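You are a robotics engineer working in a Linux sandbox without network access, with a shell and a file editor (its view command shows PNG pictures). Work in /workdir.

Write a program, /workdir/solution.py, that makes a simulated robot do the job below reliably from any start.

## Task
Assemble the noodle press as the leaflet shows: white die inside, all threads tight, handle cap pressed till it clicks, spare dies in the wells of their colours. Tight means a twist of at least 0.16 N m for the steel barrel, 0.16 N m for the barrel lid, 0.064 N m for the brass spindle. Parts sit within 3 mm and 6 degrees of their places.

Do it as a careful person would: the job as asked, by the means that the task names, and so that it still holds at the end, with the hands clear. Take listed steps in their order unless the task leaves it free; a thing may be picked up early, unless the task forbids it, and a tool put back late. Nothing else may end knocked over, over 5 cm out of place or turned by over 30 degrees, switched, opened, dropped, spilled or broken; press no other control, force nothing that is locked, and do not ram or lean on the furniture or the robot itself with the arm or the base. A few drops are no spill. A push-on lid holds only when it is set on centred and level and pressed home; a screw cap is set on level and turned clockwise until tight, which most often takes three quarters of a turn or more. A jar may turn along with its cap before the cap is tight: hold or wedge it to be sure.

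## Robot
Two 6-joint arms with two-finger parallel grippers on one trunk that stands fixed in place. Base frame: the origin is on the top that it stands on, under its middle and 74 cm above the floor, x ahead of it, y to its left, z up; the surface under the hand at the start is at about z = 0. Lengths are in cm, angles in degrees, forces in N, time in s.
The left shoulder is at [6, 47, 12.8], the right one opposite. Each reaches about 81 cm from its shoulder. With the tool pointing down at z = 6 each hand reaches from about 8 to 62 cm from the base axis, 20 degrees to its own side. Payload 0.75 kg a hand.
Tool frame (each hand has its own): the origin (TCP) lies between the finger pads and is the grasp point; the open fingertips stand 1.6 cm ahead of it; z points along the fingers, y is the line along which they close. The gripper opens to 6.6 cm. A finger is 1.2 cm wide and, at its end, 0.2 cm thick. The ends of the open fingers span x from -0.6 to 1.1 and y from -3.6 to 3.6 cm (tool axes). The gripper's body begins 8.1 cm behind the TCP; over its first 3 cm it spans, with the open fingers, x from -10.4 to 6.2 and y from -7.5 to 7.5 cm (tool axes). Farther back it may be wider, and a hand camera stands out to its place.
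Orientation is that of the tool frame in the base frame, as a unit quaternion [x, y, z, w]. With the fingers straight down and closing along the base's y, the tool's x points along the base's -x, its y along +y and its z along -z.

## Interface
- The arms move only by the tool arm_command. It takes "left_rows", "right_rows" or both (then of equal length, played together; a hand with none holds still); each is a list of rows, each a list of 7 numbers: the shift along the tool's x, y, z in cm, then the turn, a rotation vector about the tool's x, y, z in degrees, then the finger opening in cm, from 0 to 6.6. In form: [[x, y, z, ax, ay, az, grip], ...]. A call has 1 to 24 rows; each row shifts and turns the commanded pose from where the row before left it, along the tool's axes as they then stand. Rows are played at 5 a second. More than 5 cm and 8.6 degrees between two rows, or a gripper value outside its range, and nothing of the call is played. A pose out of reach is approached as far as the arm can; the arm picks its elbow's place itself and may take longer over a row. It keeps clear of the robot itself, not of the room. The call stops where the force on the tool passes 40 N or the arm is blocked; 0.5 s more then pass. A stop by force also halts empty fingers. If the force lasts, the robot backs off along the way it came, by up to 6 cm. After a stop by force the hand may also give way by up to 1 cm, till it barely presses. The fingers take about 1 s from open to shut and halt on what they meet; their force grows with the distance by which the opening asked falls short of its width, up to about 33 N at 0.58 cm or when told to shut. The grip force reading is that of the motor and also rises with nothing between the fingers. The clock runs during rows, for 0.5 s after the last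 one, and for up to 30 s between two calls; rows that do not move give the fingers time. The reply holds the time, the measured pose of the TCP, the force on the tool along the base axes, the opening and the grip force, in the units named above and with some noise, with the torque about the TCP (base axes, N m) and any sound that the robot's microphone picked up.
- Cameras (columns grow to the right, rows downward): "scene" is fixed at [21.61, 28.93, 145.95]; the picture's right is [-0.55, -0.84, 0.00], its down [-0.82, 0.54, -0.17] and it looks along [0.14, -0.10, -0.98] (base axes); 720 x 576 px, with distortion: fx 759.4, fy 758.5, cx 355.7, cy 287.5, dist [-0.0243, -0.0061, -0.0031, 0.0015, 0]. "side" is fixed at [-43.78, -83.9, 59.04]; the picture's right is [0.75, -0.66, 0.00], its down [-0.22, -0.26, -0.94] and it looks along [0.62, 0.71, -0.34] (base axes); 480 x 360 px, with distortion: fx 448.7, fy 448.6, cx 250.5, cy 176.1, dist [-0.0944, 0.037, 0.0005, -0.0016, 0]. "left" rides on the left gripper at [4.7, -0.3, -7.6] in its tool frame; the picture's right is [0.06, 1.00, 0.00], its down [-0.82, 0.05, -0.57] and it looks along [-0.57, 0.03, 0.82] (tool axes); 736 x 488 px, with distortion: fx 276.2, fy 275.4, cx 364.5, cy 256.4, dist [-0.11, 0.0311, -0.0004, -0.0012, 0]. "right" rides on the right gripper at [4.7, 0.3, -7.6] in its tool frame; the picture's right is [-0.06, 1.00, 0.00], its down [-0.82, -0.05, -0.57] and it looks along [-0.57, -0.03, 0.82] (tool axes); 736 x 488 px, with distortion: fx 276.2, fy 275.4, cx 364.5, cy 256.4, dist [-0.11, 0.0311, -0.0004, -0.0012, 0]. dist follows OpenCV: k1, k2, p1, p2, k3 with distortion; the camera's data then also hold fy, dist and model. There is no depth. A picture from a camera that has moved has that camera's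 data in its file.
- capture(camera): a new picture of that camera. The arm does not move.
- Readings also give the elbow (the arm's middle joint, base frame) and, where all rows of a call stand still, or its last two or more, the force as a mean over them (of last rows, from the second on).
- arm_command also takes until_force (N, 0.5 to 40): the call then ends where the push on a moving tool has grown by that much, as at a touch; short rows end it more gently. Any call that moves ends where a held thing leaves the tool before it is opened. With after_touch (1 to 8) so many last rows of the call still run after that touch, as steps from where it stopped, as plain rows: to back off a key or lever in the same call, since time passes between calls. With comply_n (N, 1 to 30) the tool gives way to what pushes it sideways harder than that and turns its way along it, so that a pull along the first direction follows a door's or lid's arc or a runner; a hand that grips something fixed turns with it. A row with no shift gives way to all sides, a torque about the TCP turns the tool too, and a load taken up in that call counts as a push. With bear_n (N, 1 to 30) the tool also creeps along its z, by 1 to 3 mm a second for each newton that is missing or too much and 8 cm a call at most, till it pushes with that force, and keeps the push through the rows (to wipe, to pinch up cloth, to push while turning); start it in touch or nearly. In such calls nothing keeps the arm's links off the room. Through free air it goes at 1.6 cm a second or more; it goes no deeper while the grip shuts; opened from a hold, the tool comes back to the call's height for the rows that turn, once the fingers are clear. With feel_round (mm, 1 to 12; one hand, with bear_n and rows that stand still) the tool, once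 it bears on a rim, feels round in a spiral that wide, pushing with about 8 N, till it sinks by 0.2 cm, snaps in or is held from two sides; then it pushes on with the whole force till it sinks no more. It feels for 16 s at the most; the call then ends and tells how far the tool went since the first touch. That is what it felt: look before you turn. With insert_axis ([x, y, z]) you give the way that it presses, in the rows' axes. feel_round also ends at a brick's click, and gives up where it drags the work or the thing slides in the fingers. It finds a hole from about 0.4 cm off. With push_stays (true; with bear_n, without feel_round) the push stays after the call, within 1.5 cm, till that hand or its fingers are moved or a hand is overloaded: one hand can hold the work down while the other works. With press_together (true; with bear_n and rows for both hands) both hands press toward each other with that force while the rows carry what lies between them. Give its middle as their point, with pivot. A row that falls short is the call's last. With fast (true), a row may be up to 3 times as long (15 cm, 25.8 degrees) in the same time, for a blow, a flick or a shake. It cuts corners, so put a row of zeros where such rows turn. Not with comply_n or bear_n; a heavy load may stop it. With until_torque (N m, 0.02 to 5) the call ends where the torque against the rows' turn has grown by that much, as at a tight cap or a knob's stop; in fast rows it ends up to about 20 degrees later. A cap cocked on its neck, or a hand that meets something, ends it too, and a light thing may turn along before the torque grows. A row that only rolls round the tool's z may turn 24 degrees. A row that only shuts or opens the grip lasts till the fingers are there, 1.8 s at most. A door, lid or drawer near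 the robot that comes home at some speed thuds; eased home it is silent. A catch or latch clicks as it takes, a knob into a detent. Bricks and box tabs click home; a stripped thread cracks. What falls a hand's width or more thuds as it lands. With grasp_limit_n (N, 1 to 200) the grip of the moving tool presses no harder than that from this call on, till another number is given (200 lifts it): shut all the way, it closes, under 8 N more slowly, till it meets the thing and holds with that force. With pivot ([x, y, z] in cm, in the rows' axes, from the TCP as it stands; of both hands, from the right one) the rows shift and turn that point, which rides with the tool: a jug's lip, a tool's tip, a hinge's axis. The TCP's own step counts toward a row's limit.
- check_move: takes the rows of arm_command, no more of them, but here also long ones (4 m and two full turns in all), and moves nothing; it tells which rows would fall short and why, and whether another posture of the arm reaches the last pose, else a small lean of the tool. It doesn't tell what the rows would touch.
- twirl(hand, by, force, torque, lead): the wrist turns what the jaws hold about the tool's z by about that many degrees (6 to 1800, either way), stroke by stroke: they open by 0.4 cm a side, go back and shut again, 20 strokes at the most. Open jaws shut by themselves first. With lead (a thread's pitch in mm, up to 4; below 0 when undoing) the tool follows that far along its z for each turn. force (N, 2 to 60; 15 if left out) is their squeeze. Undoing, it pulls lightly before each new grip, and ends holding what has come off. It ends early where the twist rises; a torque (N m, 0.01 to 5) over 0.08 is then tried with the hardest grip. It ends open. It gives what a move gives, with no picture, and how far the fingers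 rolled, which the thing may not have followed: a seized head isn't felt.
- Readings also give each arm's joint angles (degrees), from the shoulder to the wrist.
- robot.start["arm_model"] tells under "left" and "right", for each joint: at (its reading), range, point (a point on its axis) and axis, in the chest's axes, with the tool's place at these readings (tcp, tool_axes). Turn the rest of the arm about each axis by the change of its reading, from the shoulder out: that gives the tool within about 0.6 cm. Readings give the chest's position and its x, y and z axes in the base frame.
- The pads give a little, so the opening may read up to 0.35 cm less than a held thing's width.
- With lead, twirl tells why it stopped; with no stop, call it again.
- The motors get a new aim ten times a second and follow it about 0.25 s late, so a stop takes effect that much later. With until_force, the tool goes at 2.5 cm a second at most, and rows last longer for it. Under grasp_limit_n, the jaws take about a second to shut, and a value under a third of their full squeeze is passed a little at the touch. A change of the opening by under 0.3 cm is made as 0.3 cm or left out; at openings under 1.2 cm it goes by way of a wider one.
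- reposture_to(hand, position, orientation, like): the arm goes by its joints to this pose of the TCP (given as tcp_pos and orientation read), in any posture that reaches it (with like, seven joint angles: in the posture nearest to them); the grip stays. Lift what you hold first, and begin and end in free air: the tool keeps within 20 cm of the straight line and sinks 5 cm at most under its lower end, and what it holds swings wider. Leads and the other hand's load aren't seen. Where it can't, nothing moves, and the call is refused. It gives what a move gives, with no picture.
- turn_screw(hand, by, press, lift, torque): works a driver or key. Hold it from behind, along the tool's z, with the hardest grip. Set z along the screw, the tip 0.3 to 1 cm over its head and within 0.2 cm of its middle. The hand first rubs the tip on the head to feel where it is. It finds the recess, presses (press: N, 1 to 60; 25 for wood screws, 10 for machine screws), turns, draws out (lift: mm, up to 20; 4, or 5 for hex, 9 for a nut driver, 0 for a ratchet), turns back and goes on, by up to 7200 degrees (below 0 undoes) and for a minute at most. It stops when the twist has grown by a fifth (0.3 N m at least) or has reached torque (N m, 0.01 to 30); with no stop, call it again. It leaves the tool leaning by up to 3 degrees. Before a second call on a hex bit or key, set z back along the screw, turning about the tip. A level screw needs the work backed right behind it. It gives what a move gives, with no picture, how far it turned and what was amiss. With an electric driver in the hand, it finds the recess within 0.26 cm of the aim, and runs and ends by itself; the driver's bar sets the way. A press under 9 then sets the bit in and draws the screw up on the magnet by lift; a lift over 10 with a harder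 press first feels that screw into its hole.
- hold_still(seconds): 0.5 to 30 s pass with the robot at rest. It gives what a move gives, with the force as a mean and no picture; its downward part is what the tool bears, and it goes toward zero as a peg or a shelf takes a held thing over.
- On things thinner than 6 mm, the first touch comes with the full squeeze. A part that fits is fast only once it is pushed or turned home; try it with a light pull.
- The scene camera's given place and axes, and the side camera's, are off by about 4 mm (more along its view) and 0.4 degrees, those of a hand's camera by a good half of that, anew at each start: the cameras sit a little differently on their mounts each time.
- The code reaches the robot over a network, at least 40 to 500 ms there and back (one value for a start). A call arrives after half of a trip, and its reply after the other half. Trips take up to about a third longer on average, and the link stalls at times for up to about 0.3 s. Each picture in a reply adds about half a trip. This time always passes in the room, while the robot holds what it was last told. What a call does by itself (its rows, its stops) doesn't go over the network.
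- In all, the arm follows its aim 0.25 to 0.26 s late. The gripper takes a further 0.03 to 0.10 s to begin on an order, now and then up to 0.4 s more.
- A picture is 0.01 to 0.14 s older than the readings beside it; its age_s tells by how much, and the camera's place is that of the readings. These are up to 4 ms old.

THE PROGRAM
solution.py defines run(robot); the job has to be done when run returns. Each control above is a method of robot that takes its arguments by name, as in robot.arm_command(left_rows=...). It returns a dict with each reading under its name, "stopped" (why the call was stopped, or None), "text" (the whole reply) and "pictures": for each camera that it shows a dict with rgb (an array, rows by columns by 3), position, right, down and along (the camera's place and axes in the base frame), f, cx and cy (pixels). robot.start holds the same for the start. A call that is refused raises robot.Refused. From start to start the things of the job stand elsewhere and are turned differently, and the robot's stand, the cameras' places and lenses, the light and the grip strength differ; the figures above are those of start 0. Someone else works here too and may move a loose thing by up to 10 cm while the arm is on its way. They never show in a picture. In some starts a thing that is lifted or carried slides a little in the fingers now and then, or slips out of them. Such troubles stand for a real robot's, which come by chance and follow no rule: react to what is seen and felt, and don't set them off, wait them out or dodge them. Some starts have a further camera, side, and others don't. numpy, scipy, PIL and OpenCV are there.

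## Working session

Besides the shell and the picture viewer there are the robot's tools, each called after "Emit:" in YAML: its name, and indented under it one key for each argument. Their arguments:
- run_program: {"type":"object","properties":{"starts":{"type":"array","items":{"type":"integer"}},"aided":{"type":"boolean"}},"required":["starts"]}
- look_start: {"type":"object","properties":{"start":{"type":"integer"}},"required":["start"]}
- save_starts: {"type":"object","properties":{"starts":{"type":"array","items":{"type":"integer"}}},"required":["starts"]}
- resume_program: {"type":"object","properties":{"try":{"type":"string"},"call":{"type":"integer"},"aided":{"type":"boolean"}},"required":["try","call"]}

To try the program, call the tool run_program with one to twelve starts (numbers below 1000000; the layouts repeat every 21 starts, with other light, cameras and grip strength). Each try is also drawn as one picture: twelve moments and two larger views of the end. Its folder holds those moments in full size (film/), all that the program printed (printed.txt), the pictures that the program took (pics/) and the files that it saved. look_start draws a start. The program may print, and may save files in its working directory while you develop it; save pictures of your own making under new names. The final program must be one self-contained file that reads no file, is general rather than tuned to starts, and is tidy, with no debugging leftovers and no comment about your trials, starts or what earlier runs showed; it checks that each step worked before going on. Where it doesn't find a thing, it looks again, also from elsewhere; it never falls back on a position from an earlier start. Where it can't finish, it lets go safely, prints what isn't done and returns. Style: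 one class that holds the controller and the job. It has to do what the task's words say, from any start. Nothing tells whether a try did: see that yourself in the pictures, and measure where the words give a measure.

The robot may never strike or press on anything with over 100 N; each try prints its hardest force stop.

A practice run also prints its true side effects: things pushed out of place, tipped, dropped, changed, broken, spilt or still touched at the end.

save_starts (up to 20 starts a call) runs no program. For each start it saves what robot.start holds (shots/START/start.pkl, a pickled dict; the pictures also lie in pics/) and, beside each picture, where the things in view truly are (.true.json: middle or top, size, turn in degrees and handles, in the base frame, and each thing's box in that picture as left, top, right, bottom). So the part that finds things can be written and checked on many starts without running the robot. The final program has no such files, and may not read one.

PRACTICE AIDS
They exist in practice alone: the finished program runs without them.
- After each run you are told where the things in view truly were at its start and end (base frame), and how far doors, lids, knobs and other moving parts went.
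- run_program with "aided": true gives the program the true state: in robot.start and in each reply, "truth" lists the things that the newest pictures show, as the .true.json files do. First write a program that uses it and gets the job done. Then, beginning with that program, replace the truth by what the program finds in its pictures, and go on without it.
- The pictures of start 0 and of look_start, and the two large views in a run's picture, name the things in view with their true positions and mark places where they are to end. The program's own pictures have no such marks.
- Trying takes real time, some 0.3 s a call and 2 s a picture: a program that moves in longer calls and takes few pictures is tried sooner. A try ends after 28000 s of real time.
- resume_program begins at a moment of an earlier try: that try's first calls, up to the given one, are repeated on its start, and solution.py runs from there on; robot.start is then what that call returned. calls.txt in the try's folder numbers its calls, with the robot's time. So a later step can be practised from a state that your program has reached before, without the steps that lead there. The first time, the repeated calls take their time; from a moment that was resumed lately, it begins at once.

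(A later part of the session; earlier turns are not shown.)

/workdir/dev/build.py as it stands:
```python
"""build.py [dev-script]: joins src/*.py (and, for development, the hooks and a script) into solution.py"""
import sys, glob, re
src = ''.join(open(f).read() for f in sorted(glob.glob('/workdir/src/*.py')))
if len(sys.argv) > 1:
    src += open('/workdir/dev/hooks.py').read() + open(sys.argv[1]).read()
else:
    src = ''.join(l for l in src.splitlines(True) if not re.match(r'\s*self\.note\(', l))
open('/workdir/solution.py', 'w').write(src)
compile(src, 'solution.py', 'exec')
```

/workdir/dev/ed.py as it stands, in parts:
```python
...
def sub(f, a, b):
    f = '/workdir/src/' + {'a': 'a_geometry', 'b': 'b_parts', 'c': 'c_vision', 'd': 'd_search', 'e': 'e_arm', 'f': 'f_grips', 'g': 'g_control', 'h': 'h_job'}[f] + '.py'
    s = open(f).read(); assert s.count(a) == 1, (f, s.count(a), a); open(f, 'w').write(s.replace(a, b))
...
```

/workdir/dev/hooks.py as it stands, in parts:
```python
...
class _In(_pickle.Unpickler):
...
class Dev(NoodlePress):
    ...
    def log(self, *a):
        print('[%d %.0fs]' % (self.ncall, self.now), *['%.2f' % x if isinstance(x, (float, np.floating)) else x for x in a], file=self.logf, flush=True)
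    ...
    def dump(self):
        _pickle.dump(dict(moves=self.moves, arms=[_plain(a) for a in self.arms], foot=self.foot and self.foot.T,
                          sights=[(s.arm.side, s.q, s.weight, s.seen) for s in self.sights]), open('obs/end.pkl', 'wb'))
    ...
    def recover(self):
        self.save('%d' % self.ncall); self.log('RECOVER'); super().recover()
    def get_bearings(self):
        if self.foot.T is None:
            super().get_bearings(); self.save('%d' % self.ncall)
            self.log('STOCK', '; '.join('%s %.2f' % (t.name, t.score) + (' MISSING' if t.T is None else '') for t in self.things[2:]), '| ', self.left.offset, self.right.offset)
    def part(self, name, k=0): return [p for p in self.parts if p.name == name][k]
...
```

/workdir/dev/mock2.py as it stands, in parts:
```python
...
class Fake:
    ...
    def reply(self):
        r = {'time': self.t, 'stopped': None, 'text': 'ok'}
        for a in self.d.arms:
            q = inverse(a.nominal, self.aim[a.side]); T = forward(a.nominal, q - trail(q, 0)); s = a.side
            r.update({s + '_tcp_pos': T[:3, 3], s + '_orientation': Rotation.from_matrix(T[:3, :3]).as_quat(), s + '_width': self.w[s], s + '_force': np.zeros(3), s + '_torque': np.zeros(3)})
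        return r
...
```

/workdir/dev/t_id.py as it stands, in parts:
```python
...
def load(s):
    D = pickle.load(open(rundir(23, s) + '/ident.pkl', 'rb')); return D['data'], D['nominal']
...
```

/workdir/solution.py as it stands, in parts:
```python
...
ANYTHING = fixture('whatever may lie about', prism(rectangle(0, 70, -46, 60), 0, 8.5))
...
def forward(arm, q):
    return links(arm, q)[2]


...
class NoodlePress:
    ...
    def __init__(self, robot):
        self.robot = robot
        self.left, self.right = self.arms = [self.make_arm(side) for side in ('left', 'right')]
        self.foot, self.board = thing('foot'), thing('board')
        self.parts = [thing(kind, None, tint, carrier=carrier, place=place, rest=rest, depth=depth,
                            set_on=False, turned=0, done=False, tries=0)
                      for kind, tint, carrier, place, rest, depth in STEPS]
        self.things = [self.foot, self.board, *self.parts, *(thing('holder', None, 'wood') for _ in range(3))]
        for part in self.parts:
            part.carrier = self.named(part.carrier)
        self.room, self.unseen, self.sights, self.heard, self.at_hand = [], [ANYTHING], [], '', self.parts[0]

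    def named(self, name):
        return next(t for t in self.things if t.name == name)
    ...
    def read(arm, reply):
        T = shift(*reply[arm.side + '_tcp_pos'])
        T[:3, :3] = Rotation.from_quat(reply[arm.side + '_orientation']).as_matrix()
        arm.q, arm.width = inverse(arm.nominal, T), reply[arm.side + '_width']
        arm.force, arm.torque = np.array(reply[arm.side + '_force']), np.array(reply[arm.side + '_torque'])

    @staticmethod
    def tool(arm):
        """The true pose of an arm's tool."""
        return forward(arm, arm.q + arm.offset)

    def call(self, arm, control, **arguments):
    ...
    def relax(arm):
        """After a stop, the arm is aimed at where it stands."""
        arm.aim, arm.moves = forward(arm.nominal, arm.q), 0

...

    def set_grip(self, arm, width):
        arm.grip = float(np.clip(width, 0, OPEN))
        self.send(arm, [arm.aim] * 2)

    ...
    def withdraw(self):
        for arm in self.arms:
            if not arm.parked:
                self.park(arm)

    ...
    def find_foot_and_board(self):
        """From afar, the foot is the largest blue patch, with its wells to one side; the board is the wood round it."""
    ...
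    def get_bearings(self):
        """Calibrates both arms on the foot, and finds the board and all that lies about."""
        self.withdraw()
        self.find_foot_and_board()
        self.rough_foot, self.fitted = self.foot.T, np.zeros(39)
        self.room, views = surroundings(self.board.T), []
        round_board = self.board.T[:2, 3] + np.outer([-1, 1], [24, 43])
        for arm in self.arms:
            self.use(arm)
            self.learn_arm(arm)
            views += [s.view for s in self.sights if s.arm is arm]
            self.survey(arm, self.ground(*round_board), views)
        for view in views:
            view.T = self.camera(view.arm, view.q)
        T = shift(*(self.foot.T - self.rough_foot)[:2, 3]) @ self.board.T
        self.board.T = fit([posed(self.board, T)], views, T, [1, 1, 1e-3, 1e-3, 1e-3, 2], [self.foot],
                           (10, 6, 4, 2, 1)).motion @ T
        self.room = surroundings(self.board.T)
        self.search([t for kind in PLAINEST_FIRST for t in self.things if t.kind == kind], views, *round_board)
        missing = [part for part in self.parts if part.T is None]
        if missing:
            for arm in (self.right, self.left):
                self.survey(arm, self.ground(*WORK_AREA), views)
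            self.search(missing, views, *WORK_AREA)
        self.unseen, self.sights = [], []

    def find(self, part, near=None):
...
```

```bash
cd /workdir; cat src/h_job.py src/i_run.py; cat dev/hooks.py dev/x14.py dev/full.py
```

```text
    # ------------------------------------------------------------ planning

    def seat(self, part):
        """The pose that a part has in the finished press."""
        if part is self.foot or part.done:
            return part.T
        return self.seat(part.carrier) @ part.place

    @staticmethod
    def efforts(arm, part, T, above=0.0, final=False):
        """How awkward a part at T is for an arm: for each grip, and each turn that leaves the part as it was."""
        poses = T[..., None, :, :] @ symmetries(part.kind)
        costs = np.full((len(GRIPS[part.kind]), *poses.shape[:-2]), np.inf)
        for cost, grip in zip(costs, GRIPS[part.kind]):
            tried = (poses[..., 2, :3] @ grip.T[:3, 2] < -0.2) & (grip.firm or not final)
            tools = poses[tried] @ grip.T
            cost[tried] = strain(arm, tools) + strain(arm, shift(z=above) @ tools) + (tilt(tools @ DOWN) / 60) ** 2 + grip.cost / 2
            if final and part.kind in THREADS:
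                cost[tried] += strain(arm, poses[tried] @ rz(-40) @ grip.T) / 4
        return costs

    def offers(self, arm, part, T, above=0.0, also=(), final=False):
        """For each grip on a part at T, the least cost at which the hand keeps clear, and the pose of the part for it.

        After tries that failed, the costs are shuffled a little so that another grip gets its turn,
        and the fingers may brush what the part lies on.
        """
        poses, costs = T @ symmetries(part.kind), self.efforts(arm, part, T, above, final)
        obstacles, least = [*self.obstacles(arm, part, other_arm=False), *also], 0.03 - 0.04 * part.tries * (not final)
        for cost, grip in zip(costs, GRIPS[part.kind]):
            tried, room = cost < 4.5, np.full(len(cost), -1.0)
            if tried.any():
                tools = poses[tried] @ grip.T
                q = inverse(arm, np.vstack([tools, tools @ shift(z=-3)]))
                room[tried] = self.clearance(arm, q, grip.opening, obstacles).reshape(2, -1).min(0)
            cost += np.where(room > least, 0.6 * np.maximum(1 - room / 0.6, 0) ** 2, np.inf)
        costs += 0.3 * part.tries * np.random.default_rng(part.tries).random(costs.shape)
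        return costs.min(1), poses[costs.argmin(1)]

    def placings(self, part, also=()):
        """For each arm that may mount a part, its offers at the part's place.  The left arm builds the press itself."""
        goal = shift(z=part.rest) @ self.seat(part)
        return [(arm, *self.offers(arm, part, goal, part.depth + 0.4, also, final=True))
                for arm in (self.arms if part.tint in WELLS else [self.left])]

    def direct(self, part):
        """The cheapest way to carry a part to its place in one grip."""
        best = Record(cost=np.inf)
        for arm, places, ends in self.placings(part):
            picks, starts = self.offers(arm, part, part.T)
            k = (picks + places).argmin()
            if picks[k] + places[k] < best.cost:
                best = Record(cost=picks[k] + places[k], arm=arm, grip=GRIPS[part.kind][k], start=starts[k], goal=ends[k])
        return best

    def free_spots(self, part, also):
        """Poses in which a part lies on a level with room round it, well apart, and what speaks against each."""
        grid = block((4, -34, 0), (58, 50, 0), 0.5).reshape(109, 169, 3)
        inside = -np.max(np.abs(apply(inv(self.board.T), grid)[..., :2]) - [17, 37], -1)
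        grid[..., 2] = np.where(inside > 0, 1.2, 0)
        others = [t for t in self.obstacles(self.left, part, self.board, other_arm=False) if t is not TABLE]
        room = np.min([3 * np.abs(inside), *(gaps([*others, *also], grid + [0, 0, z], 6) for z in (0.5, 3))], 0)
        cells = np.argwhere(np.ones((27, 47))) * 3 + 14
        spots, found = grid[tuple(cells.T)], []
        for R in lies(part.kind):
            T = resting(thing(part.kind, R @ shift(z=-middle(part.kind))), 0)
            rim = apply(T, corners(part))[:, :2] / 0.5
            covered = cells[:, None] + np.unique(np.vstack([share * rim for share in np.linspace(0, 1, 9)]).round(), axis=0)
            spare = room[tuple(np.clip(covered, 0, [108, 168]).astype(int).T)].min(0)
            costs, chosen = 0.8 * np.maximum(1 - spare / 5, 0) ** 2 + norm(spots - part.T[:3, 3]) / 300, []
            for k in np.argsort(costs):
                if spare[k] > 1.2 and all(norm(spots[k] - spots[chosen]) > 4.4):
                    chosen.append(k)
            found += [(shift(*spots[k]) @ T, costs[k]) for k in chosen]
        return found

    def relay(self, part, also=()):
        """The cheapest way to set a part down where it can be carried to its place in one grip."""
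        best = Record(cost=np.inf)
        ways = [(T, tipping, 0.6 + drawback) for (T, drawback), tipping in product(self.free_spots(part, also), tippings(part))]
        if not ways:
            return best
        lying, tipped, extra = (np.array(column) for column in zip(*ways))
        picks = [(arm, *self.offers(arm, part, part.T)) for arm in self.arms]
        for second, place, _ in self.placings(part, also):
            onward = (self.efforts(second, part, lying).min(2) + place[:, None]).min(0)
            for first, pick, starts in [offer for offer in picks if np.isfinite(offer[1]).any()]:
                least = 0.4 * (self.efforts(first, part, lying @ tipped, 1).min(2) + pick[:, None]).min(0) + onward + extra
                for tried, n in enumerate(np.argsort(least)[:60]):
                    if least[n] + 0.03 * tried >= best.cost:
                        break
                    drops, ends = self.offers(first, part, lying[n] @ tipped[n], 1)
                    k = (pick + drops).argmin()
                    cost = 0.4 * (pick[k] + drops[k]) + (self.offers(second, part, lying[n], 0, also)[0] + place).min() + extra[n]
                    if cost < best.cost:
                        best = Record(cost=cost, arm=first, grip=GRIPS[part.kind][k], start=starts[k], goal=ends[k], lie=lying[n])
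        return best

    # ------------------------------------------------------------ handling

    def refit(self, part, T, views, spread):
        """Fits a part, from the pose T on, to the views."""
        there = posed(part, T)
        return fit([there], views, shift(*centre(there)), spread, self.rest_of(part), (7, 4, 2.5, 1.5, 1, 0.7))

    def move(self, arm, T, **options):
        stop = self.slide(arm, T, **options)
        if stop:
            raise Failure('the %s arm was %s' % (arm.side, stop))

    def close_on(self, arm, part, grip):
        """Goes in from the pose in front of a grip and shuts the fingers on the part; tells where it then sits in the hand."""
        tool = part.T @ grip.T
        self.move(arm, eased(arm, tool @ shift(z=-2)))
        self.settle(arm, eased(arm, tool @ shift(z=-2)), 0.1)
        for allowed in (0.25, 0.3, 0.4, 0.6):
            self.move(arm, tool, pace=0.6, free=False)
            if norm((tool - self.tool(arm))[:3, 3]) < allowed:
                break
        else:
            raise Failure('the fingers do not get round the %s' % part.name)
        self.set_grip(arm, 0)
        error = step_of(inv(tool) @ self.tool(arm))
        self.note('grip', part.name, arm.width - grip.width, error)
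        if not -0.45 < arm.width - grip.width < 0.35:
            self.slide(arm, self.tool(arm), free=False)
            raise Failure('the fingers did not close on the %s' % part.name)
        return inv(grip.T @ nudge(error * [1, 0, 1, 0, 1, 1]))

    def take(self, plan, part):
        """Looks at a part from close by, grasps it and lifts it."""
        arm, grip = plan.arm, plan.grip
        self.use(arm)
        part.T, arm.grip = plan.start, grip.opening
        self.travel(arm, eased(arm, part.T @ grip.T @ shift(z=-5)))
        found = self.refit(part, part.T, [self.look(arm)], (0.5, 0.5, 0.1, 2, 2, 5))
        self.note('take', part.name, arm.side, 'lean', tilt(part.T @ grip.T @ DOWN), found.score, found.count, found.step)
        if found.score < max(0.4, 0.7 * part.score):
            raise Failure('the %s is not where it was' % part.name)
        part.T = arm.source = found.motion @ part.T
        arm.hold, arm.held = self.close_on(arm, part, grip), part
        self.move(arm, eased(arm, shift(z=3) @ self.tool(arm)))

    def sight_load(self, arm, view):
        """Corrects where the load sits, as it may slide or swing between the fingers; tells whether it was made out."""
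        part, tool = arm.held, self.tool(arm)
        part.T = tool @ arm.hold
        pads = apply(tool, block((0.3, -arm.width / 2, 0.4), (0.3, arm.width / 2, TIPS), max(arm.width, 0.01)))
        while gaps([part], pads).min() < -0.38:     # the fingers have closed further, on a thinner place
            part.T = shift(z=-0.2) @ part.T
            arm.hold = inv(tool) @ part.T
        slight = [(0, 0, 0), (0.35, 0, 0), (-0.35, 0, 0), (0, 0.35, 0), (0, -0.35, 0), (0, 0, 8), (0, 0, -8)]
        fits, hiders = [], [p for p in self.parts if p.done and gaps([p], centre(part)[None]) < 3]
        for starts in (slight, product((-0.7, 0, 0.7), (-0.6, 0, 0.6, 1.2), range(-30, 31, 10))):
            if not fits or max(f.score for f in fits) < 0.5:
                fits += [fit([part], [view], tool @ shift(z=1), np.array([0.2, 0.05, 0.15, 1, 4, 1.5]) * (1 + abs(pitch) / 15), hiders,
                             (4, 2.5, 1.5, 1, 0.7, 0.6), (x, 0, z, 0, pitch, 0)) for x, z, pitch in starts]
        found = max(fits, key=lambda f: f.score - 0.1 * norm(f.step[:3]) - 0.005 * norm(f.step[3:]))
        self.note('load', found.score, found.count, found.step, len(fits), arm.width)
        if found.score > 0.36:
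            part.T = found.motion @ part.T
            arm.hold = inv(tool) @ part.T
        return found.score > 0.36

    def sight_carrier(self, part, views):
        """Corrects the place of the foot or bridge under a part, with all that it carries; tells by how much.

        It can only slide and turn, so what is off in height and tilt is corrected in the views.
        """
        group, seat = [part.carrier, *(p for p in self.parts if p.done and p.carrier is part.carrier)], self.seat(part)
        found = fit(group, views, seat, [0.25, 0.25, 0.15, 0.3, 0.3, 1], self.rest_of(*group))
        self.note('carrier', part.carrier.name, found.score, found.count, found.step)
        if found.score < 0.45 or found.count < 60:
            return np.eye(4)
        motion = seat @ nudge(found.step * [1, 1, 0, 0, 0, 1]) @ inv(seat)
        for t in group:
            t.T = motion @ t.T
        for view in views:
            view.T = motion @ inv(found.motion) @ view.T
        return motion

    def hover(self, arm, goal, height, final=False):
        """Brings the load that high over its goal, and corrects by sight; tells where the goal then is."""
        self.travel(arm, eased(arm, shift(z=height + 0.8) @ goal @ inv(arm.hold)))
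        view = self.look(arm)
        made_out = self.sight_load(arm, view)
        if final:
            goal = self.sight_carrier(arm.held, [view]) @ goal
        tool = shift(z=height) @ goal @ inv(arm.hold)
        if final and not made_out or not np.isfinite(strain(arm, tool)):
            raise Failure('the %s has slid in the fingers' % arm.held.name)
        self.move(arm, tool, pace=0.5)
        self.settle(arm, tool)
        self.note('over', step_of(inv(goal) @ arm.held.T), 'lean', tilt(tool @ DOWN))
        return goal

    def sink(self, arm, goal, deepest=-0.7):
        """Lowers the load toward its goal till it rests on something; tells how much higher it stays."""
        aimed = height = arm.held.T[2, 3] - goal[2, 3]
        held_up = 0
        while held_up < 2 and (held_up or aimed > deepest):
            aimed, before = aimed if held_up else max(aimed - 0.3, deepest), height
            self.move(arm, shift(z=aimed) @ goal @ inv(arm.hold), pace=0.2, free=False)
            height = arm.held.T[2, 3] - goal[2, 3]
            self.note('sink', aimed, step_of(inv(goal) @ arm.held.T), arm.force)
            held_up = held_up + 1 if height > max(aimed + 0.35, before - 0.12) else 0
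            if held_up and height < 0.2:
                break
        return height

    def wiggle(self, arm, goal, height):
        """Rubs the load round on what it rests on, lightly, so that it may find its way in."""
        shares = np.sin(np.linspace(0, np.pi, 40))
        poses = [shift(z=height - 0.4) @ goal @ shift(*apply(rz(28 * k), [0.22 * share, 0, 0]))
                 @ rz(8 * share * np.sin(k / 3) * (arm.held.kind == 'handle')) for k, share in enumerate(shares)]
        if self.follow(arm, inverse(arm, np.array(poses) @ inv(arm.hold)), pace=0.12, free=False):
            raise Failure('the %s arm was stopped' % arm.side)

    def set_in(self, arm, goal):
        """Lowers the load into its place; where it doesn't go in, lifts it and tries again, then a little aside.

        The loose pillars and the piston are not pressed down.  The bridge's neck stops the fingertips,
        so the white die goes the last millimetres by itself.
        """
        part = arm.held
        deepest, highest = {'pillar': -0.2, 'piston': 0}.get(part.kind, -0.7), 0.5 if part.name == 'white die' else 0.3
        for aside in [(0, 0), (0, 0), (0.14, 0), (-0.14, 0), (0, 0.14), (0, -0.14)]:
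            goal = self.hover(arm, goal, part.depth + 0.4, final=True)
            height = self.sink(arm, shift(*aside) @ goal, deepest)
            if height > highest and part.kind not in ('pillar', 'spindle'):
                self.wiggle(arm, goal, height)
                height = self.sink(arm, goal, deepest)
            self.note('in', height)
            if height <= highest and self.sight_load(arm, self.look(arm)):
                error = step_of(inv(goal) @ part.T)
                self.note('seated', error)
                if norm(error[:2]) < 0.45 and error[2] < highest + 0.05 and norm(error[3:5]) < 8:
                    return
            self.move(arm, eased(arm, shift(z=goal[2, 3] + part.depth + 1 - part.T[2, 3]) @ self.tool(arm)), free=False)
        raise Failure('the %s does not go into its place' % part.name)

    def let_go(self, arm, width):
        arm.held = None
        self.set_grip(arm, width)
        self.move(arm, eased(arm, self.tool(arm) @ shift(z=-4.5)))

    def put_down(self, arm, goal, height=0.5):
        self.hover(arm, goal, height)
        self.sink(arm, goal)
        self.let_go(arm, min(arm.width + 1.6, OPEN))

    def shift_over(self, plan, part):
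        """Carries a part to a place from which it is easier to mount."""
        self.note('relay', plan.cost, plan.arm.side, plan.goal[:3, 3])
        self.take(plan, part)
        self.put_down(plan.arm, plan.goal)
        part.T = shift(*(part.T - plan.goal)[:2, 3]) @ plan.lie

    # ------------------------------------------------------------ threads

    def swing(self, arm, part, tools, width, most_strain, least_bend):
        """For each of the tool poses, how far it can be turned clockwise about an upright part's axis."""
< truncated lines 264-374 >
...ws)
        fits = {z: self.refit(part, shift(z=z) @ self.seat(part), views, (0.3, 0.3, 0.3, 5, 5, 3)) for z in (0, higher / 2, higher)}
        z, found = max(fits.items(), key=lambda item: item[1].score)
        self.note('sits', part.name, found.score, found.count, z, found.step)
        rise, lean = z + found.step[2], norm(found.step[3:])
        if part.tint in WELLS and rise + 2.1 * np.radians(lean) > 0.18:
            return False
        return found.score > 0.42 and found.count > 35 and norm(found.step[:2]) < 0.25 and -0.3 < rise < higher + 0.22 and lean < 4.5

    def check(self, arm, part, higher=0.0):
        """Looks whether a part is in its place; in doubt, from three more sides.

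        If it is not, it gets the pose in which it lies askew on that place, or none.
        """
        if part.kind not in ('die', 'spindle') and self.sits(part, [self.look(arm)], higher):
            return True
        seat = self.seat(part)
        views = self.inspect(arm, centre(posed(part, seat)), 3)
        if self.sits(part, views, higher):
            return True
        starts = [shift(*apply(rz(way), [aside, 0, 0])) @ about(seat[:3, 3], rz(way) @ ry(lean) @ rz(-way)) @ shift(z=z) @ seat
                  for way, (aside, lean), z in product(range(0, 360, 60), ((0.2, -6), (0.7, -15), (0.1, 12), (0.8, 0)),
                                                       (0.2, part.rest + part.depth / 2, part.rest + part.depth))]
        fits = [self.refit(part, T, views, (0.4, 0.4, 0.4, 8, 8, 8)) for T in starts]
        k = np.argmax([found.score for found in fits])
        part.T = levelled(part.kind, fits[k].motion @ starts[k]) if fits[k].score > 0.52 else None
        self.note('askew', part.name, fits[k].score, step_of(inv(seat) @ fits[k].motion @ starts[k]))
        return False

    def clear_the_way(self):
        """Moves the parts that the press would shut in while they can still be reached."""
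        press = []
        for part in self.parts:
            if part.T is not None and not part.set_on and press:
                now, then = (min(self.offers(arm, part, part.T, 0, also)[0].min() for arm in self.arms) for also in ((), press))
                if then >= now + 0.8:
                    self.at_hand, plan = part, self.relay(part, press)
                    if np.isfinite(plan.cost):
                        self.shift_over(plan, part)
                    elif np.isinf(then) and part.tries < 6:
                        raise Failure('there is no way to move the %s aside' % part.name)
            press.append(posed(part, self.seat(part)))

    def bring(self, part):
        """Sets a part onto its place, by way of another place if no grip serves both ends well; tells with which arm."""
        if part.kind == 'handle':
            self.align_handle(part, self.named('spindle'))
        plan = self.direct(part)
        self.note('direct', part.name, plan.cost)
        if plan.cost > 1.6:
            relay = self.relay(part)
            if relay.cost < plan.cost:
                self.shift_over(relay, part)
                plan = self.direct(part)
        if not np.isfinite(plan.cost):
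            raise Failure('there is no way to grasp the %s' % part.name)
        self.take(plan, part)
        self.heard = ''
        self.set_in(plan.arm, plan.goal)
        part.set_on, part.turned = True, 0
        if part.kind not in THREADS:
            self.let_go(plan.arm, plan.grip.opening)
        return plan.arm

    def mount(self, part):
        """Does one step of the leaflet, and checks it."""
        self.at_hand = part
        if part.T is None:
            self.find(part, centre(posed(part, self.seat(part))) if part.tries else None)
        arm = self.left if part.set_on else self.bring(part)
        self.use(arm)
        if part.kind in THREADS:
            self.screw(arm, part)
        if part.kind == 'cap' and not self.heard:
            if not self.check(arm, part, part.rest):
                raise Failure('the cap is not on the spindle')
            self.press_home(arm, part)
        if not self.check(arm, part):
            raise Failure('the %s does not sit in its place' % part.name)
        part.T, part.done = self.seat(part), True

    def free_hands(self):
        """Puts back what a hand still holds, or else opens it and draws it back."""
        for arm in self.arms:
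            if arm.held:
                self.set_grip(arm, 0)
            if arm.held and arm.width > 0.15 and not arm.held.set_on:
                try:
                    self.put_down(arm, arm.source, 3)
                except Failure as trouble:
                    print('While putting back: %s.' % trouble)
            if arm.held or arm.grip < 0.1:
                arm.held = None
                self.set_grip(arm, min(arm.width + 1.4, OPEN))
            if not arm.parked:
                self.slide(arm, eased(arm, self.tool(arm) @ shift(z=-3)), free=False)

    def loose_parts(self):
        """The parts that can be taken up without undoing a later step."""
        return [p for p in self.parts if p.T is not None and not (p.set_on and self.named('bridge').set_on)]

    def make_room(self, part):
        """Takes away the nearest loose part if it keeps the fingers from this one."""
        rim = apply(part.T, corners(part))
        near = [p for p in self.loose_parts() if p is not part and gaps([p], rim).min() < 3]
        if near and all(np.isinf(self.offers(arm, part, part.T)[0]).all() for arm in self.arms):
            other = min(near, key=lambda p: gaps([p], rim).min())
            plan = self.relay(other)
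            if np.isfinite(plan.cost):
                self.at_hand, other.set_on, other.done = other, False, False
                self.shift_over(plan, other)

    def recover(self):
        """After a trouble, frees the hands, looks whether what stands loose is still in place, and finds the part at hand."""
        part = self.at_hand
        self.free_hands()
        for loose in [p for p in self.loose_parts() if p.done and not self.unseen]:
            loose.done = False
            loose.done = loose.set_on = self.check(self.left, loose)
        last = centre(posed(part, self.seat(part) if part.T is None else part.T))
        if part.set_on:
            part.set_on = self.check(self.left, part, part.rest) or part.turned > 300
        else:
            part.T = None
        if part.T is None:
            self.find(part, last)
        part.tries += norm(centre(part) - last) < 1
        if not part.set_on:
            self.make_room(part)

    def work(self):
        """Takes the steps in their order, and each one anew after a trouble."""
        self.get_bearings()
        troubles, in_trouble = 0, False
        while not all(part.done for part in self.parts):
            try:
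                if in_trouble:
                    self.recover()
                in_trouble = False
                if not self.parts[0].set_on:
                    self.clear_the_way()
                self.mount(next(part for part in self.parts if not part.done))
            except Failure as trouble:
                troubles, in_trouble = troubles + 1, True
                print('Trouble: %s.' % trouble)
                self.note('TROUBLE', trouble)
                if troubles > 30 or self.at_hand.tries > 7:
                    raise

    def assemble(self):
        """Does the job, takes the hands clear whatever has gone wrong, and tells what isn't done."""
        for stage in (self.work, self.free_hands, self.withdraw):
            try:
                stage()
            except Exception as trouble:
                print('Giving up: %s.' % trouble)
        undone = [part.name for part in self.parts if not part.done]
        print('Not done: %s.' % ', '.join(undone) if undone else 'The press is assembled.')


def run(robot):
    NoodlePress(robot).assemble()


# ======== development hooks (not part of the final program)
import os as _os, pickle as _pickle, time as _time, types as _types, traceback as _tb
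np.set_printoptions(linewidth=200, suppress=True, precision=2)
def _plain(a): return Record(**{k: v for k, v in vars(a).items() if k not in ('base', 'held', 'lens')})
class _Out(_pickle.Pickler):
    def persistent_id(self, o):
        if isinstance(o, _types.FunctionType) and globals().get(o.__name__) is o: return ('f', o.__name__)
        for k, v in SHAPES.items():
            if o is v: return ('s', k)
        if isinstance(o, np.ndarray) and o.ndim == 3 and o.shape[0] > 400 and o.shape[2] == 3: return ('i', cv2.imencode('.jpg', np.clip(o, 0, 255).astype(np.uint8), [cv2.IMWRITE_JPEG_QUALITY, 97])[1].tobytes())
        if isinstance(o, np.ndarray) and o.shape == (488, 736): return ('m', cv2.imencode('.png', o)[1].tobytes())
class _In(_pickle.Unpickler):
    def persistent_load(self, p):
        if p[0] == 'i': return cv2.imdecode(np.frombuffer(p[1], np.uint8), 1).astype(np.float32)
        if p[0] == 'm': return cv2.imdecode(np.frombuffer(p[1], np.uint8), 0)
        return globals()[p[1]] if p[0] == 'f' else SHAPES[p[1]]
class _Counting:
    def __init__(self, robot, d): self._r, self._d, self.start, self.Refused = robot, d, robot.start, getattr(robot, 'Refused', Exception)
    def __getattr__(self, name):
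        def f(**kw):
            d = self._d; r = getattr(self._r, name)(**kw); d.ncall += 1; d.now = r.get('time', d.now); d.reply = r
            extra = {k: v for k, v in kw.items() if 'rows' not in k}
            text = ' '.join(l for l in r['text'].split('\n') if not l.startswith(('left', 'right', 'chest', 'time')))
            if name != 'capture' and (r['stopped'] or text.strip() not in ('', 'ok')): d.log(name, r['stopped'], '|', text, {k: r[k] for k in r if 'sound' in k or 'heard' in k} or '')
            return r
        return f
class Dev(NoodlePress):
    SKIP = ('robot', 'logf', 'moves', 'reply', 't0')
    def __init__(self, robot, restore=None, log=True):
        self.moves = []; self.nview = 0; self.ncall = 0; self.tag = ''; self.now = 0; self.t0 = _time.time(); self.logf = None
        if log:
            _os.makedirs('obs', exist_ok=True); self.logf = open('log.txt', 'w')
        if restore:
            self.__dict__.update(_In(open(restore, 'rb')).load()); self.robot = robot and _Counting(robot, self)
            for arm in self.arms: arm.moves = getattr(arm, 'moves', 0)
            for p in self.parts: p.tries, p.turned = getattr(p, 'tries', 0), getattr(p, 'turned', 0)
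            if robot:
                for arm in self.arms: self.read(arm, robot.start)
        else: super().__init__(_Counting(robot, self))
    def log(self, *a):
        print('[%d %.0fs]' % (self.ncall, self.now), *['%.2f' % x if isinstance(x, (float, np.floating)) else x for x in a], file=self.logf, flush=True)
    note = log
    def save(self, name, views=False):
        state = {k: v for k, v in vars(self).items() if k not in self.SKIP}
        if not views: state.update(views=[], sights=[Record(**{**vars(s), 'view': None}) for s in self.sights])
        _Out(open('ck_%s.pkl' % name, 'wb')).dump(state); self.log('CHECKPOINT', name)
    def follow(self, arm, path, *a, **kw):
        stop = super().follow(arm, path, *a, **kw)
        self.moves.append(dict(side=arm.side, call=self.ncall, goal=path[-1] - arm.offset, start=path[0] - arm.offset, q=arm.q, aim=inverse(arm.nominal, arm.aim), stop=stop, kw=kw, force=arm.force, held=arm.held and arm.held.name))
        return stop
    def look(self, arm):
        v = super().look(arm)
        pic = dict(self.reply['pictures'][arm.side]); pic['rgb'] = cv2.imencode('.png', pic['rgb'])[1]
        _pickle.dump(dict(pic=pic, side=arm.side, T=v.T, q=v.q, width=arm.width, tool=self.tool(arm), tag=self.tag, call=self.ncall, held=arm.held and arm.held.name, hold=arm.hold,
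                          free=cv2.imencode('.png', v.free)[1], things=[(t.name, t.kind, t.T) for t in self.things], truth=self.reply.get('truth')), open('obs/%03d.pkl' % self.nview, 'wb'))
        if self.tag: self.log('view', self.nview)
        v.number = self.nview; self.nview += 1
        return v
    def dump(self):
        _pickle.dump(dict(moves=self.moves, arms=[_plain(a) for a in self.arms], foot=self.foot and self.foot.T,
                          sights=[(s.arm.side, s.q, s.weight, s.seen) for s in self.sights]), open('obs/end.pkl', 'wb'))
    def mount(self, part):
        self.save('%d' % self.ncall); self.log('MOUNT', part.name); super().mount(part)
    def recover(self):
        self.save('%d' % self.ncall); self.log('RECOVER'); super().recover()
    def get_bearings(self):
        if self.foot.T is None:
            super().get_bearings(); self.save('%d' % self.ncall)
            self.log('STOCK', '; '.join('%s %.2f' % (t.name, t.score) + (' MISSING' if t.T is None else '') for t in self.things[2:]), '| ', self.left.offset, self.right.offset)
    def part(self, name, k=0): return [p for p in self.parts if p.name == name][k]
    def truth(self, name):
        for t in (self.reply.get('truth') or {}).get('things', []) if isinstance(self.reply.get('truth'), dict) else (self.reply.get('truth') or []):
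            if name.split()[-1] in t['name'] and name.split()[0] in t['name']: self.log('truth', t['name'], t['centre'], t['yaw'], t['tilt'])
    def feel(self, arm, most, step=0.25):
        T0 = self.tool(arm)
        for k in range(1, int(most / step) + 1):
            T = shift(z=-k * step) @ T0; self.slide(arm, T, rest=1, free=False); lag = (self.tool(arm) - T)[2, 3]
            if lag > 0.2: break
        self.log('felt', k, lag, step_of(inv(self.foot.T) @ (arm.held.T if arm.held else self.tool(arm))), arm.force, arm.width)
    def adopt(self, arm, grip=None):
        T = arm.aim = forward(arm.nominal, arm.q + trail(arm.q, 0)); arm.moves = 0
        if grip is not None: arm.grip = grip
        self.call(arm, 'reposture_to', hand=arm.side, position=list(T[:3, 3]), orientation=list(Rotation.from_matrix(T[:3, :3]).as_quat()), like=[float(x) for x in getattr(self, 'reply', self.robot.start)[arm.side + '_joint angles']])
class Short(Dev):
    def mount(self, part):
        spindle = self.at_hand = self.part('spindle')
        if centre(spindle)[0] > 50:
            plan = self.relay(spindle)
            if not np.isfinite(plan.cost): raise Failure('no relay')
            self.shift_over(plan, spindle)
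        raise KeyboardInterrupt
def run(robot):
    d = Short(robot); d.tag = 'job'
    try: d.work()
    except KeyboardInterrupt: d.withdraw()
    except Exception: d.log(_tb.format_exc()); print('CRASH')
    finally:
        d.dump(); print('real %.0f robot %.0f calls %d' % (_time.time() - d.t0, d.now, d.ncall))
def run(robot):
    d = Dev(robot); d.tag = 'job'
    try: d.assemble()
    except Exception: d.log(_tb.format_exc()); print('CRASH')
    finally:
        d.dump(); print('real %.0f robot %.0f calls %d' % (_time.time() - d.t0, d.now, d.ncall))
```

```bash
cd /workdir/dev; cat ed.py; cat > /tmp/x.py <<'E'
from ed import *
sub('g', """        self.room, self.unseen, self.sights, self.heard, self.at_hand = [], [ANYTHING], [], '', self.parts[0]
""", """        self.room, self.unseen, self.sights, self.heard, self.at_hand = [], [ANYTHING], [], '', self.parts[0]
        self.has_bearings = False
""")
sub('g', """        arm.force, arm.torque = np.array(reply[arm.side + '_force']), np.array(reply[arm.side + '_torque'])
""", """        arm.force, arm.torque, arm.angles = (np.array(reply[arm.side + name]) for name in ('_force', '_torque', '_joint angles'))
""")
sub('g', """    def set_grip(self, arm, width):
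""", """    def crook(self, arm):
        \"\"\"Bends a nearly straight elbow by the joints, which lifts the tool a little; rows might bend it the wrong way.\"\"\"
        if arm.q[2] < 20:
            turns = np.array([0, -22, 34, 0, -12, 0])
            T = forward(arm.nominal, arm.q + turns)
            self.call(arm, 'reposture_to', hand=arm.side, position=T[:3, 3].tolist(),
                      orientation=Rotation.from_matrix(T[:3, :3]).as_quat().tolist(),
                      like=(arm.angles + np.insert(turns, 2, 0)).tolist())
            self.relax(arm)

    def set_grip(self, arm, width):
""")
sub('g', """        self.withdraw()
        self.find_foot_and_board()
        self.rough_foot, self.fitted = self.foot.T, np.zeros(39)
""", """        for arm in self.arms:
            self.crook(arm)
        self.withdraw()
        self.find_foot_and_board()
        self.rough_foot, self.fitted, self.sights = self.foot.T, np.zeros(39), []
""")
sub('g', """        self.unseen, self.sights = [], []
""", """        self.unseen, self.sights, self.has_bearings = [], [], True
""")
sub('h', """        self.get_bearings()
        troubles, in_trouble = 0, False
        while not all(part.done for part in self.parts):
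            try:
                if in_trouble:
                    self.recover()
""", """        troubles, in_trouble = 0, False
        while not all(part.done for part in self.parts):
            try:
                if not self.has_bearings:
                    self.get_bearings()
                elif in_trouble:
                    self.recover()
""")
sub('h', "if troubles > 30 or self.at_hand.tries > 7:", "if troubles > (30 if self.has_bearings else 2) or self.at_hand.tries > 7:")
E
PYTHONPATH=.:$PYTHONPATH python3 /tmp/x.py
python3 - <<'E'
p='/workdir/dev/hooks.py'; s=open(p).read()
s=s.replace("""        if self.foot.T is None:
            super().get_bearings();""","""        if True:
            super().get_bearings();""")
s=s.replace("            self.__dict__.update(_In(open(restore, 'rb')).load());","            self.has_bearings = True; self.__dict__.update(_In(open(restore, 'rb')).load());")
open(p,'w').write(s)
E
cat > x15.py <<'E'
def run(robot):
    d = Dev(robot); d.tag = 'job'
    try:
        for arm in d.arms:
            print(arm.side, 'before', arm.angles, d.tool(arm)[:3, 3])
            d.crook(arm)
            print(arm.side, 'after', arm.angles, d.tool(arm)[:3, 3])
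        d.withdraw()
        for arm in d.arms: print(arm.side, 'parked', arm.angles, d.tool(arm)[:3, 3])
    except Exception: d.log(_tb.format_exc()); print('CRASH', _tb.format_exc())
    finally:
        d.dump(); print('real %.0f robot %.0f calls %d' % (_time.time() - d.t0, d.now, d.ncall))
E
cd ..; python3 dev/build.py dev/x15.py; grep -n "has_bearings\|crook" solution.py
```

```text
import re
def sub(f, a, b):
    f = '/workdir/src/' + {'a': 'a_geometry', 'b': 'b_parts', 'c': 'c_vision', 'd': 'd_search', 'e': 'e_arm', 'f': 'f_grips', 'g': 'g_control', 'h': 'h_job'}[f] + '.py'
    s = open(f).read(); assert s.count(a) == 1, (f, s.count(a), a); open(f, 'w').write(s.replace(a, b))
def method(f, name, new):
    """replaces a whole method or function"""
    f = '/workdir/src/' + {'a': 'a_geometry', 'b': 'b_parts', 'c': 'c_vision', 'd': 'd_search', 'e': 'e_arm', 'f': 'f_grips', 'g': 'g_control', 'h': 'h_job'}[f] + '.py'
    L = open(f).read().split('\n'); i = next(k for k, l in enumerate(L) if re.match(r'(    )?def %s\(' % name, l)); ind = len(L[i]) - len(L[i].lstrip())
    j = i + 1
    while j < len(L) and (not L[j].strip() or len(L[j]) - len(L[j].lstrip()) > ind): j += 1
    while not L[j - 1].strip(): j -= 1
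    if new is None:
        while j < len(L) - 1 and not L[j].strip(): j += 1
    open(f, 'w').write('\n'.join(L[:i] + ([] if new is None else new.strip('\n').split('\n')) + L[j:]))
892:        self.has_bearings = False
1009:    def crook(self, arm):
1306:            self.crook(arm)
1329:        self.unseen, self.sights, self.has_bearings = [], [], True
1859:                if not self.has_bearings:
1871:                if troubles > (30 if self.has_bearings else 2) or self.at_hand.tries > 7:
1922:            self.has_bearings = True; self.__dict__.update(_In(open(restore, 'rb')).load()); self.robot = robot and _Counting(robot, self)
1977:            d.crook(arm)
```

Emit:
run_program:
  starts: [71,24,113]

```text
start 71: the program ran to its end; ended at 10 s after 3 calls; force stops 0; side effects: none; picture: runs/038_start71/film.png
truly, at the start (base frame, cm): noodle bowl middle [43.5, 28.3, 3.3], turned -90.0 degrees; steel pillar middle [32.5, 23.0, 4.7], turned -2.0 degrees; steel pillar middle [35.3, 34.7, 4.7], turned 17.0 degrees; press bridge middle [41.1, 44.3, 2.1], turned -178.0 degrees; white noodle die middle [24.7, 44.5, 2.0], turned 13.0 degrees; red noodle die middle [51.0, -21.4, 2.0], turned 164.0 degrees; green noodle die middle [16.7, -6.6, 1.7], turned 73.0 degrees; yellow noodle die middle [26.1, 0.3, 2.0], turned 61.0 degrees; orange piston middle [20.1, 45.5, 3.1], turned 1.0 degrees; cross handle middle [45.8, -29.9, 0.6], turned 175.0 degrees; steel barrel middle [18.1, 30.4, 4.1], turned -90.0 degrees; barrel lid middle [42.0, -8.7, 2.4], turned -145.0 degrees; brass spindle middle [62.7, 5.9, 1.3], turned -9.0 degrees; handle cap middle [50.6, 2.6, 2.0], turned 145.0 degrees; press foot middle [39.1, 8.8, 2.6], turned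 -90.0 degrees; pastry board middle [34.5, 8.8, 1.7], turned -90.0 degrees
truly, at the end (base frame, cm): noodle bowl middle [43.5, 28.3, 3.3], turned -90.0 degrees; steel pillar middle [32.5, 23.0, 4.7], turned -2.0 degrees; steel pillar middle [35.3, 34.7, 4.7], turned 17.0 degrees; press bridge middle [41.1, 44.3, 2.1], turned -178.0 degrees; white noodle die middle [24.7, 44.5, 2.0], turned 13.0 degrees; red noodle die middle [51.0, -21.4, 2.0], turned 164.0 degrees; green noodle die middle [16.7, -6.6, 1.7], turned 73.0 degrees; yellow noodle die middle [26.1, 0.3, 2.0], turned 61.0 degrees; orange piston middle [20.1, 45.5, 3.1], turned 1.0 degrees; cross handle middle [45.8, -29.9, 0.6], turned 175.0 degrees; steel barrel middle [18.1, 30.4, 4.1], turned -90.0 degrees; barrel lid middle [42.0, -8.7, 2.4], turned -145.0 degrees; brass spindle middle [62.7, 5.9, 1.3], turned -9.0 degrees; handle cap middle [50.6, 2.6, 2.0], turned 145.0 degrees; noodle press leaflet middle [61.9, 38.8, 13.3], turned -90.0 degrees; yellow t-shirt middle [31.6, -41.1, 1.2], its own corners (two of the hem, then the upper outer ends) [[19.1, -34.1, 0.2], [20.4, -33.7, 1.2], [29.2, -42.2, 1.6], [29.7, -43.8, 0.5]], the middle of its top edge [21.9, -48.3, 0.9], 25% lying open
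left before [32.5  2.5  0.  87.3  0.1 90.8 32.5] [37.19 27.07 22.63]
left after [32.5  2.5  0.  87.3  0.1 90.8 32.5] [37.19 27.07 22.63]
right before [ 56.2  51.9   0.   11.1   0.  119.9  56.1] [35.47 -2.93 20.27]
right after [ 56.3  55.9   0.    0.5   0.  127.1  56.1] [34.84 -3.78 21.33]
CRASH Traceback (most recent call last):
  File "solution.py", line 1979, in run
    d.withdraw()
    ~~~~~~~~~~^^
  File "solution.py", line 1101, in withdraw
    self.park(arm)
    ~~~~~~~~~^^^^^
  File "solution.py", line 1095, in park
    self.travel(arm, shift(*arm.shoulder[:2], 20) @ rz(way) @ shift(23) @ DOWN)
    ~~~~~~~~~~~^^^^^^^^^^^^^^^^^^^^^^^^^^^^^^^^^^^^^^^^^^^^^^^^^^^^^^^^^^^^^^^^
  File "solution.py", line 1090, in travel
    if not self.reach(arm, goal):
           ~~~~~~~~~~^^^^^^^^^^^
  File "solution.py", line 1086, in reach
    raise Failure('the %s arm was %s' % (arm.side, stop))
<run_path>.Failure: the right arm was stopped in row 21 (right hand): the arm was blocked; the commanded pose is now the measured one

real 7 robot 10 calls 3

start 24: the program ran to its end; ended at 10 s after 3 calls; force stops 0; side effects: none; picture: runs/038_start24/film.png
truly, at the start (base frame, cm): noodle bowl middle [43.5, 28.3, 3.3], turned -90.0 degrees; steel pillar middle [34.5, 22.5, 4.7], turned -13.0 degrees; steel pillar middle [33.7, 35.3, 4.7], turned 35.0 degrees; press bridge middle [42.2, 46.5, 2.0], turned -43.0 degrees; white noodle die middle [24.0, 44.0, 2.0], turned 91.0 degrees; red noodle die middle [30.7, -15.4, 2.0], turned 119.0 degrees; green noodle die middle [28.5, -8.1, 2.0], turned -101.0 degrees; yellow noodle die middle [24.7, 16.4, 2.0], turned 178.0 degrees; orange piston middle [15.1, 33.4, 1.9], turned -128.0 degrees; cross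 handle middle [46.3, -23.2, 1.8], turned -103.0 degrees; steel barrel middle [15.1, 21.5, 3.6], turned 106.0 degrees; barrel lid middle [45.0, -9.8, 2.4], turned -19.0 degrees; brass spindle middle [53.1, 13.4, 1.4], turned 14.0 degrees; handle cap middle [16.0, -7.1, 0.8], turned 61.0 degrees; press foot middle [39.1, 8.8, 2.6], turned -90.0 degrees; pastry board middle [34.5, 8.8, 1.7], turned -90.0 degrees
truly, at the end (base frame, cm): noodle bowl middle [43.5, 28.3, 3.3], turned -90.0 degrees; steel pillar middle [34.5, 22.5, 4.7], turned -13.0 degrees; steel pillar middle [33.7, 35.3, 4.7], turned 35.0 degrees; press bridge middle [42.2, 46.5, 2.0], turned -43.0 degrees; white noodle die middle [24.0, 44.0, 2.0], turned 91.0 degrees; red noodle die middle [30.7, -15.4, 2.0], turned 119.0 degrees; green noodle die middle [28.5, -8.1, 2.0], turned -101.0 degrees; yellow noodle die middle [24.7, 16.4, 2.0], turned 178.0 degrees; orange piston middle [15.1, 33.4, 1.9], turned -128.0 degrees; cross handle middle [46.3, -23.2, 1.8], turned -103.0 degrees; steel barrel middle [15.1, 21.5, 3.6], turned 106.0 degrees; barrel lid middle [45.0, -9.8, 2.4], turned -19.0 degrees; brass spindle middle [53.1, 13.4, 1.4], turned 14.0 degrees; handle cap middle [16.0, -7.1, 0.8], turned 61.0 degrees; yellow t-shirt middle [31.6, -41.2, 1.2], its own corners (two of the hem, then the upper outer ends) [[19.1, -34.1, 0.2], [20.4, -33.8, 1.2], [29.2, -42.2, 1.6], [29.7, -43.8, 0.5]], the middle of its top edge [21.8, -48.3, 0.9], 25% lying open; noodle press leaflet middle [61.9, 38.8, 13.3], turned -90.0 degrees
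left before [ 49.   -1.5   0.   75.   -0.1 107.   49. ] [28.18 21.55 31.53]
left after [ 49.   -1.5   0.   75.   -0.1 107.   49. ] [28.18 21.55 31.53]
right before [ 55.9  43.2   0.   23.8   0.1 113.9  55.8] [35.21 -3.75 22.33]
right after [ 55.9  23.5   0.   58.    0.2 101.9  55.8] [31.66 -8.92 22.44]
left parked [ 13.4 -24.2   0.  119.7   0.7  84.7  -0.7] [28.24 41.43 19.71]
right parked [ 12.  -25.3   0.  119.8   1.8  84.7  -2.4] [ 28.1  -41.66  20.17]
real 6 robot 10 calls 3

start 113: the program ran to its end; ended at 9 s after 3 calls; force stops 0; side effects: none; picture: runs/038_start113/film.png
truly, at the start (base frame, cm): noodle bowl middle [43.5, 28.3, 3.3], turned -90.0 degrees; steel pillar middle [32.5, 23.0, 4.7], turned -2.0 degrees; steel pillar middle [35.3, 34.7, 4.7], turned 17.0 degrees; press bridge middle [41.1, 44.3, 2.1], turned -178.0 degrees; white noodle die middle [24.7, 44.5, 2.0], turned 13.0 degrees; red noodle die middle [51.0, -21.4, 2.0], turned 164.0 degrees; green noodle die middle [16.7, -6.6, 1.7], turned 73.0 degrees; yellow noodle die middle [26.1, 0.3, 2.0], turned 61.0 degrees; orange piston middle [20.1, 45.4, 3.1], turned 1.0 degrees; cross handle middle [45.8, -29.9, 0.6], turned 175.0 degrees; steel barrel middle [18.1, 30.4, 4.1], turned -90.0 degrees; barrel lid middle [42.0, -8.7, 2.4], turned -145.0 degrees; brass spindle middle [62.7, 5.9, 1.3], turned -9.0 degrees; handle cap middle [50.6, 2.6, 2.0], turned 145.0 degrees; press foot middle [39.1, 8.8, 2.6], turned -90.0 degrees; pastry board middle [34.5, 8.8, 1.7], turned -90.0 degrees
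truly, at the end (base frame, cm): noodle bowl middle [43.5, 28.3, 3.3], turned -90.0 degrees; steel pillar middle [32.5, 23.0, 4.7], turned -2.0 degrees; steel pillar middle [35.3, 34.7, 4.7], turned 17.0 degrees; press bridge middle [41.1, 44.3, 2.1], turned -178.0 degrees; white noodle die middle [24.7, 44.5, 2.0], turned 13.0 degrees; red noodle die middle [51.0, -21.4, 2.0], turned 164.0 degrees; green noodle die middle [16.7, -6.6, 1.7], turned 73.0 degrees; yellow noodle die middle [26.1, 0.3, 2.0], turned 61.0 degrees; orange piston middle [20.1, 45.4, 3.1], turned 1.0 degrees; cross handle middle [45.8, -29.9, 0.6], turned 175.0 degrees; steel barrel middle [18.1, 30.4, 4.1], turned -90.0 degrees; barrel lid middle [42.0, -8.7, 2.4], turned -145.0 degrees; brass spindle middle [62.7, 5.9, 1.3], turned -9.0 degrees; handle cap middle [50.6, 2.6, 2.0], turned 145.0 degrees; yellow t-shirt middle [31.6, -41.2, 1.2], its own corners (two of the hem, then the upper outer ends) [[19.1, -34.1, 0.2], [20.4, -33.8, 1.2], [29.2, -42.2, 1.6], [29.7, -43.8, 0.5]], the middle of its top edge [21.8, -48.3, 0.9], 25% lying open; noodle press leaflet middle [61.9, 38.8, 13.3], turned -90.0 degrees
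left before [38.2 -2.5  0.  93.2  0.1 89.8 38.2] [33.04 25.65 22.65]
left after [38.2 -2.5  0.  93.2  0.1 89.8 38.2] [33.04 25.65 22.65]
right before [ 55.8  41.5   0.   27.2   0.  112.3  55.7] [35.22 -4.08 22.27]
right after [ 55.8  21.8   0.   61.1   0.1 100.4  55.8] [31.42 -9.5  22.23]
left parked [ 13.8 -23.8   0.  119.2   0.4  85.   -0.3] [28.38 41.36 19.84]
right parked [ 12.1 -25.    0.  119.4   1.5  85.   -2.3] [ 28.23 -41.72  20.23]
real 6 robot 9 calls 3
```

```bash
cd /workdir; head -5 runs/038_start71/log.txt | cut -c1-600; cat runs/038_start71/calls.txt; python3 - <<'E'
import pickle
d=pickle.load(open('/workdir/shots/71/start.pkl','rb'))
import pprint; pprint.pprint(d['arm_model']['right'], width=200)
E
cat runs/038_start24/log.txt | cut -c1-400
```

```text
[3 10s] arm_command stopped in row 21 (right hand): the arm was blocked; the commanded pose is now the measured one | stops so far: 1 stopped in row 21 (right hand): the arm was blocked; the commanded pose is now the measured one 
[3 10s] Traceback (most recent call last):
  File "solution.py", line 1979, in run
    d.withdraw()
    ~~~~~~~~~~^^
1 1.5 s reposture_to
2 4.4 s arm_command
3 9.8 s arm_command
{'at': [56.23, 51.9, 0.0, 11.14, 0.05, 119.85, 56.11],
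 'axis': [[0.0, 0.0, 1.0], [-0.8312, 0.5559, 0.0], [0.0, 0.0, 0.0], [-0.8312, 0.5559, 0.0], [0.4955, 0.7409, 0.4535], [-0.8314, 0.5556, 0.0007], [-0.0286, -0.0415, -0.9987]],
 'point': [[6.0, -47.0, -4.8], [6.0, -47.0, 0.0], [6.0, -47.0, 0.0], [21.17, -24.32, 13.83], [31.08, -9.5, 22.9], [36.03, -2.1, 27.43], [35.73, -2.53, 16.97]],
 'range': [[-175.0, 175.0], [-104.0, 70.0], [0.0, 0.0], [2.0, 178.0], [-175.0, 175.0], [-105.0, 126.0], [-175.0, 175.0]],
 'slides': [False, False, False, False, False, False, False],
 'tcp': [35.47, -2.92, 7.48],
 'tool_axes': [[-0.9996, -0.0011, 0.0279], [-0.0023, 0.9991, -0.0414], [-0.0278, -0.0415, -0.9988]]}
```

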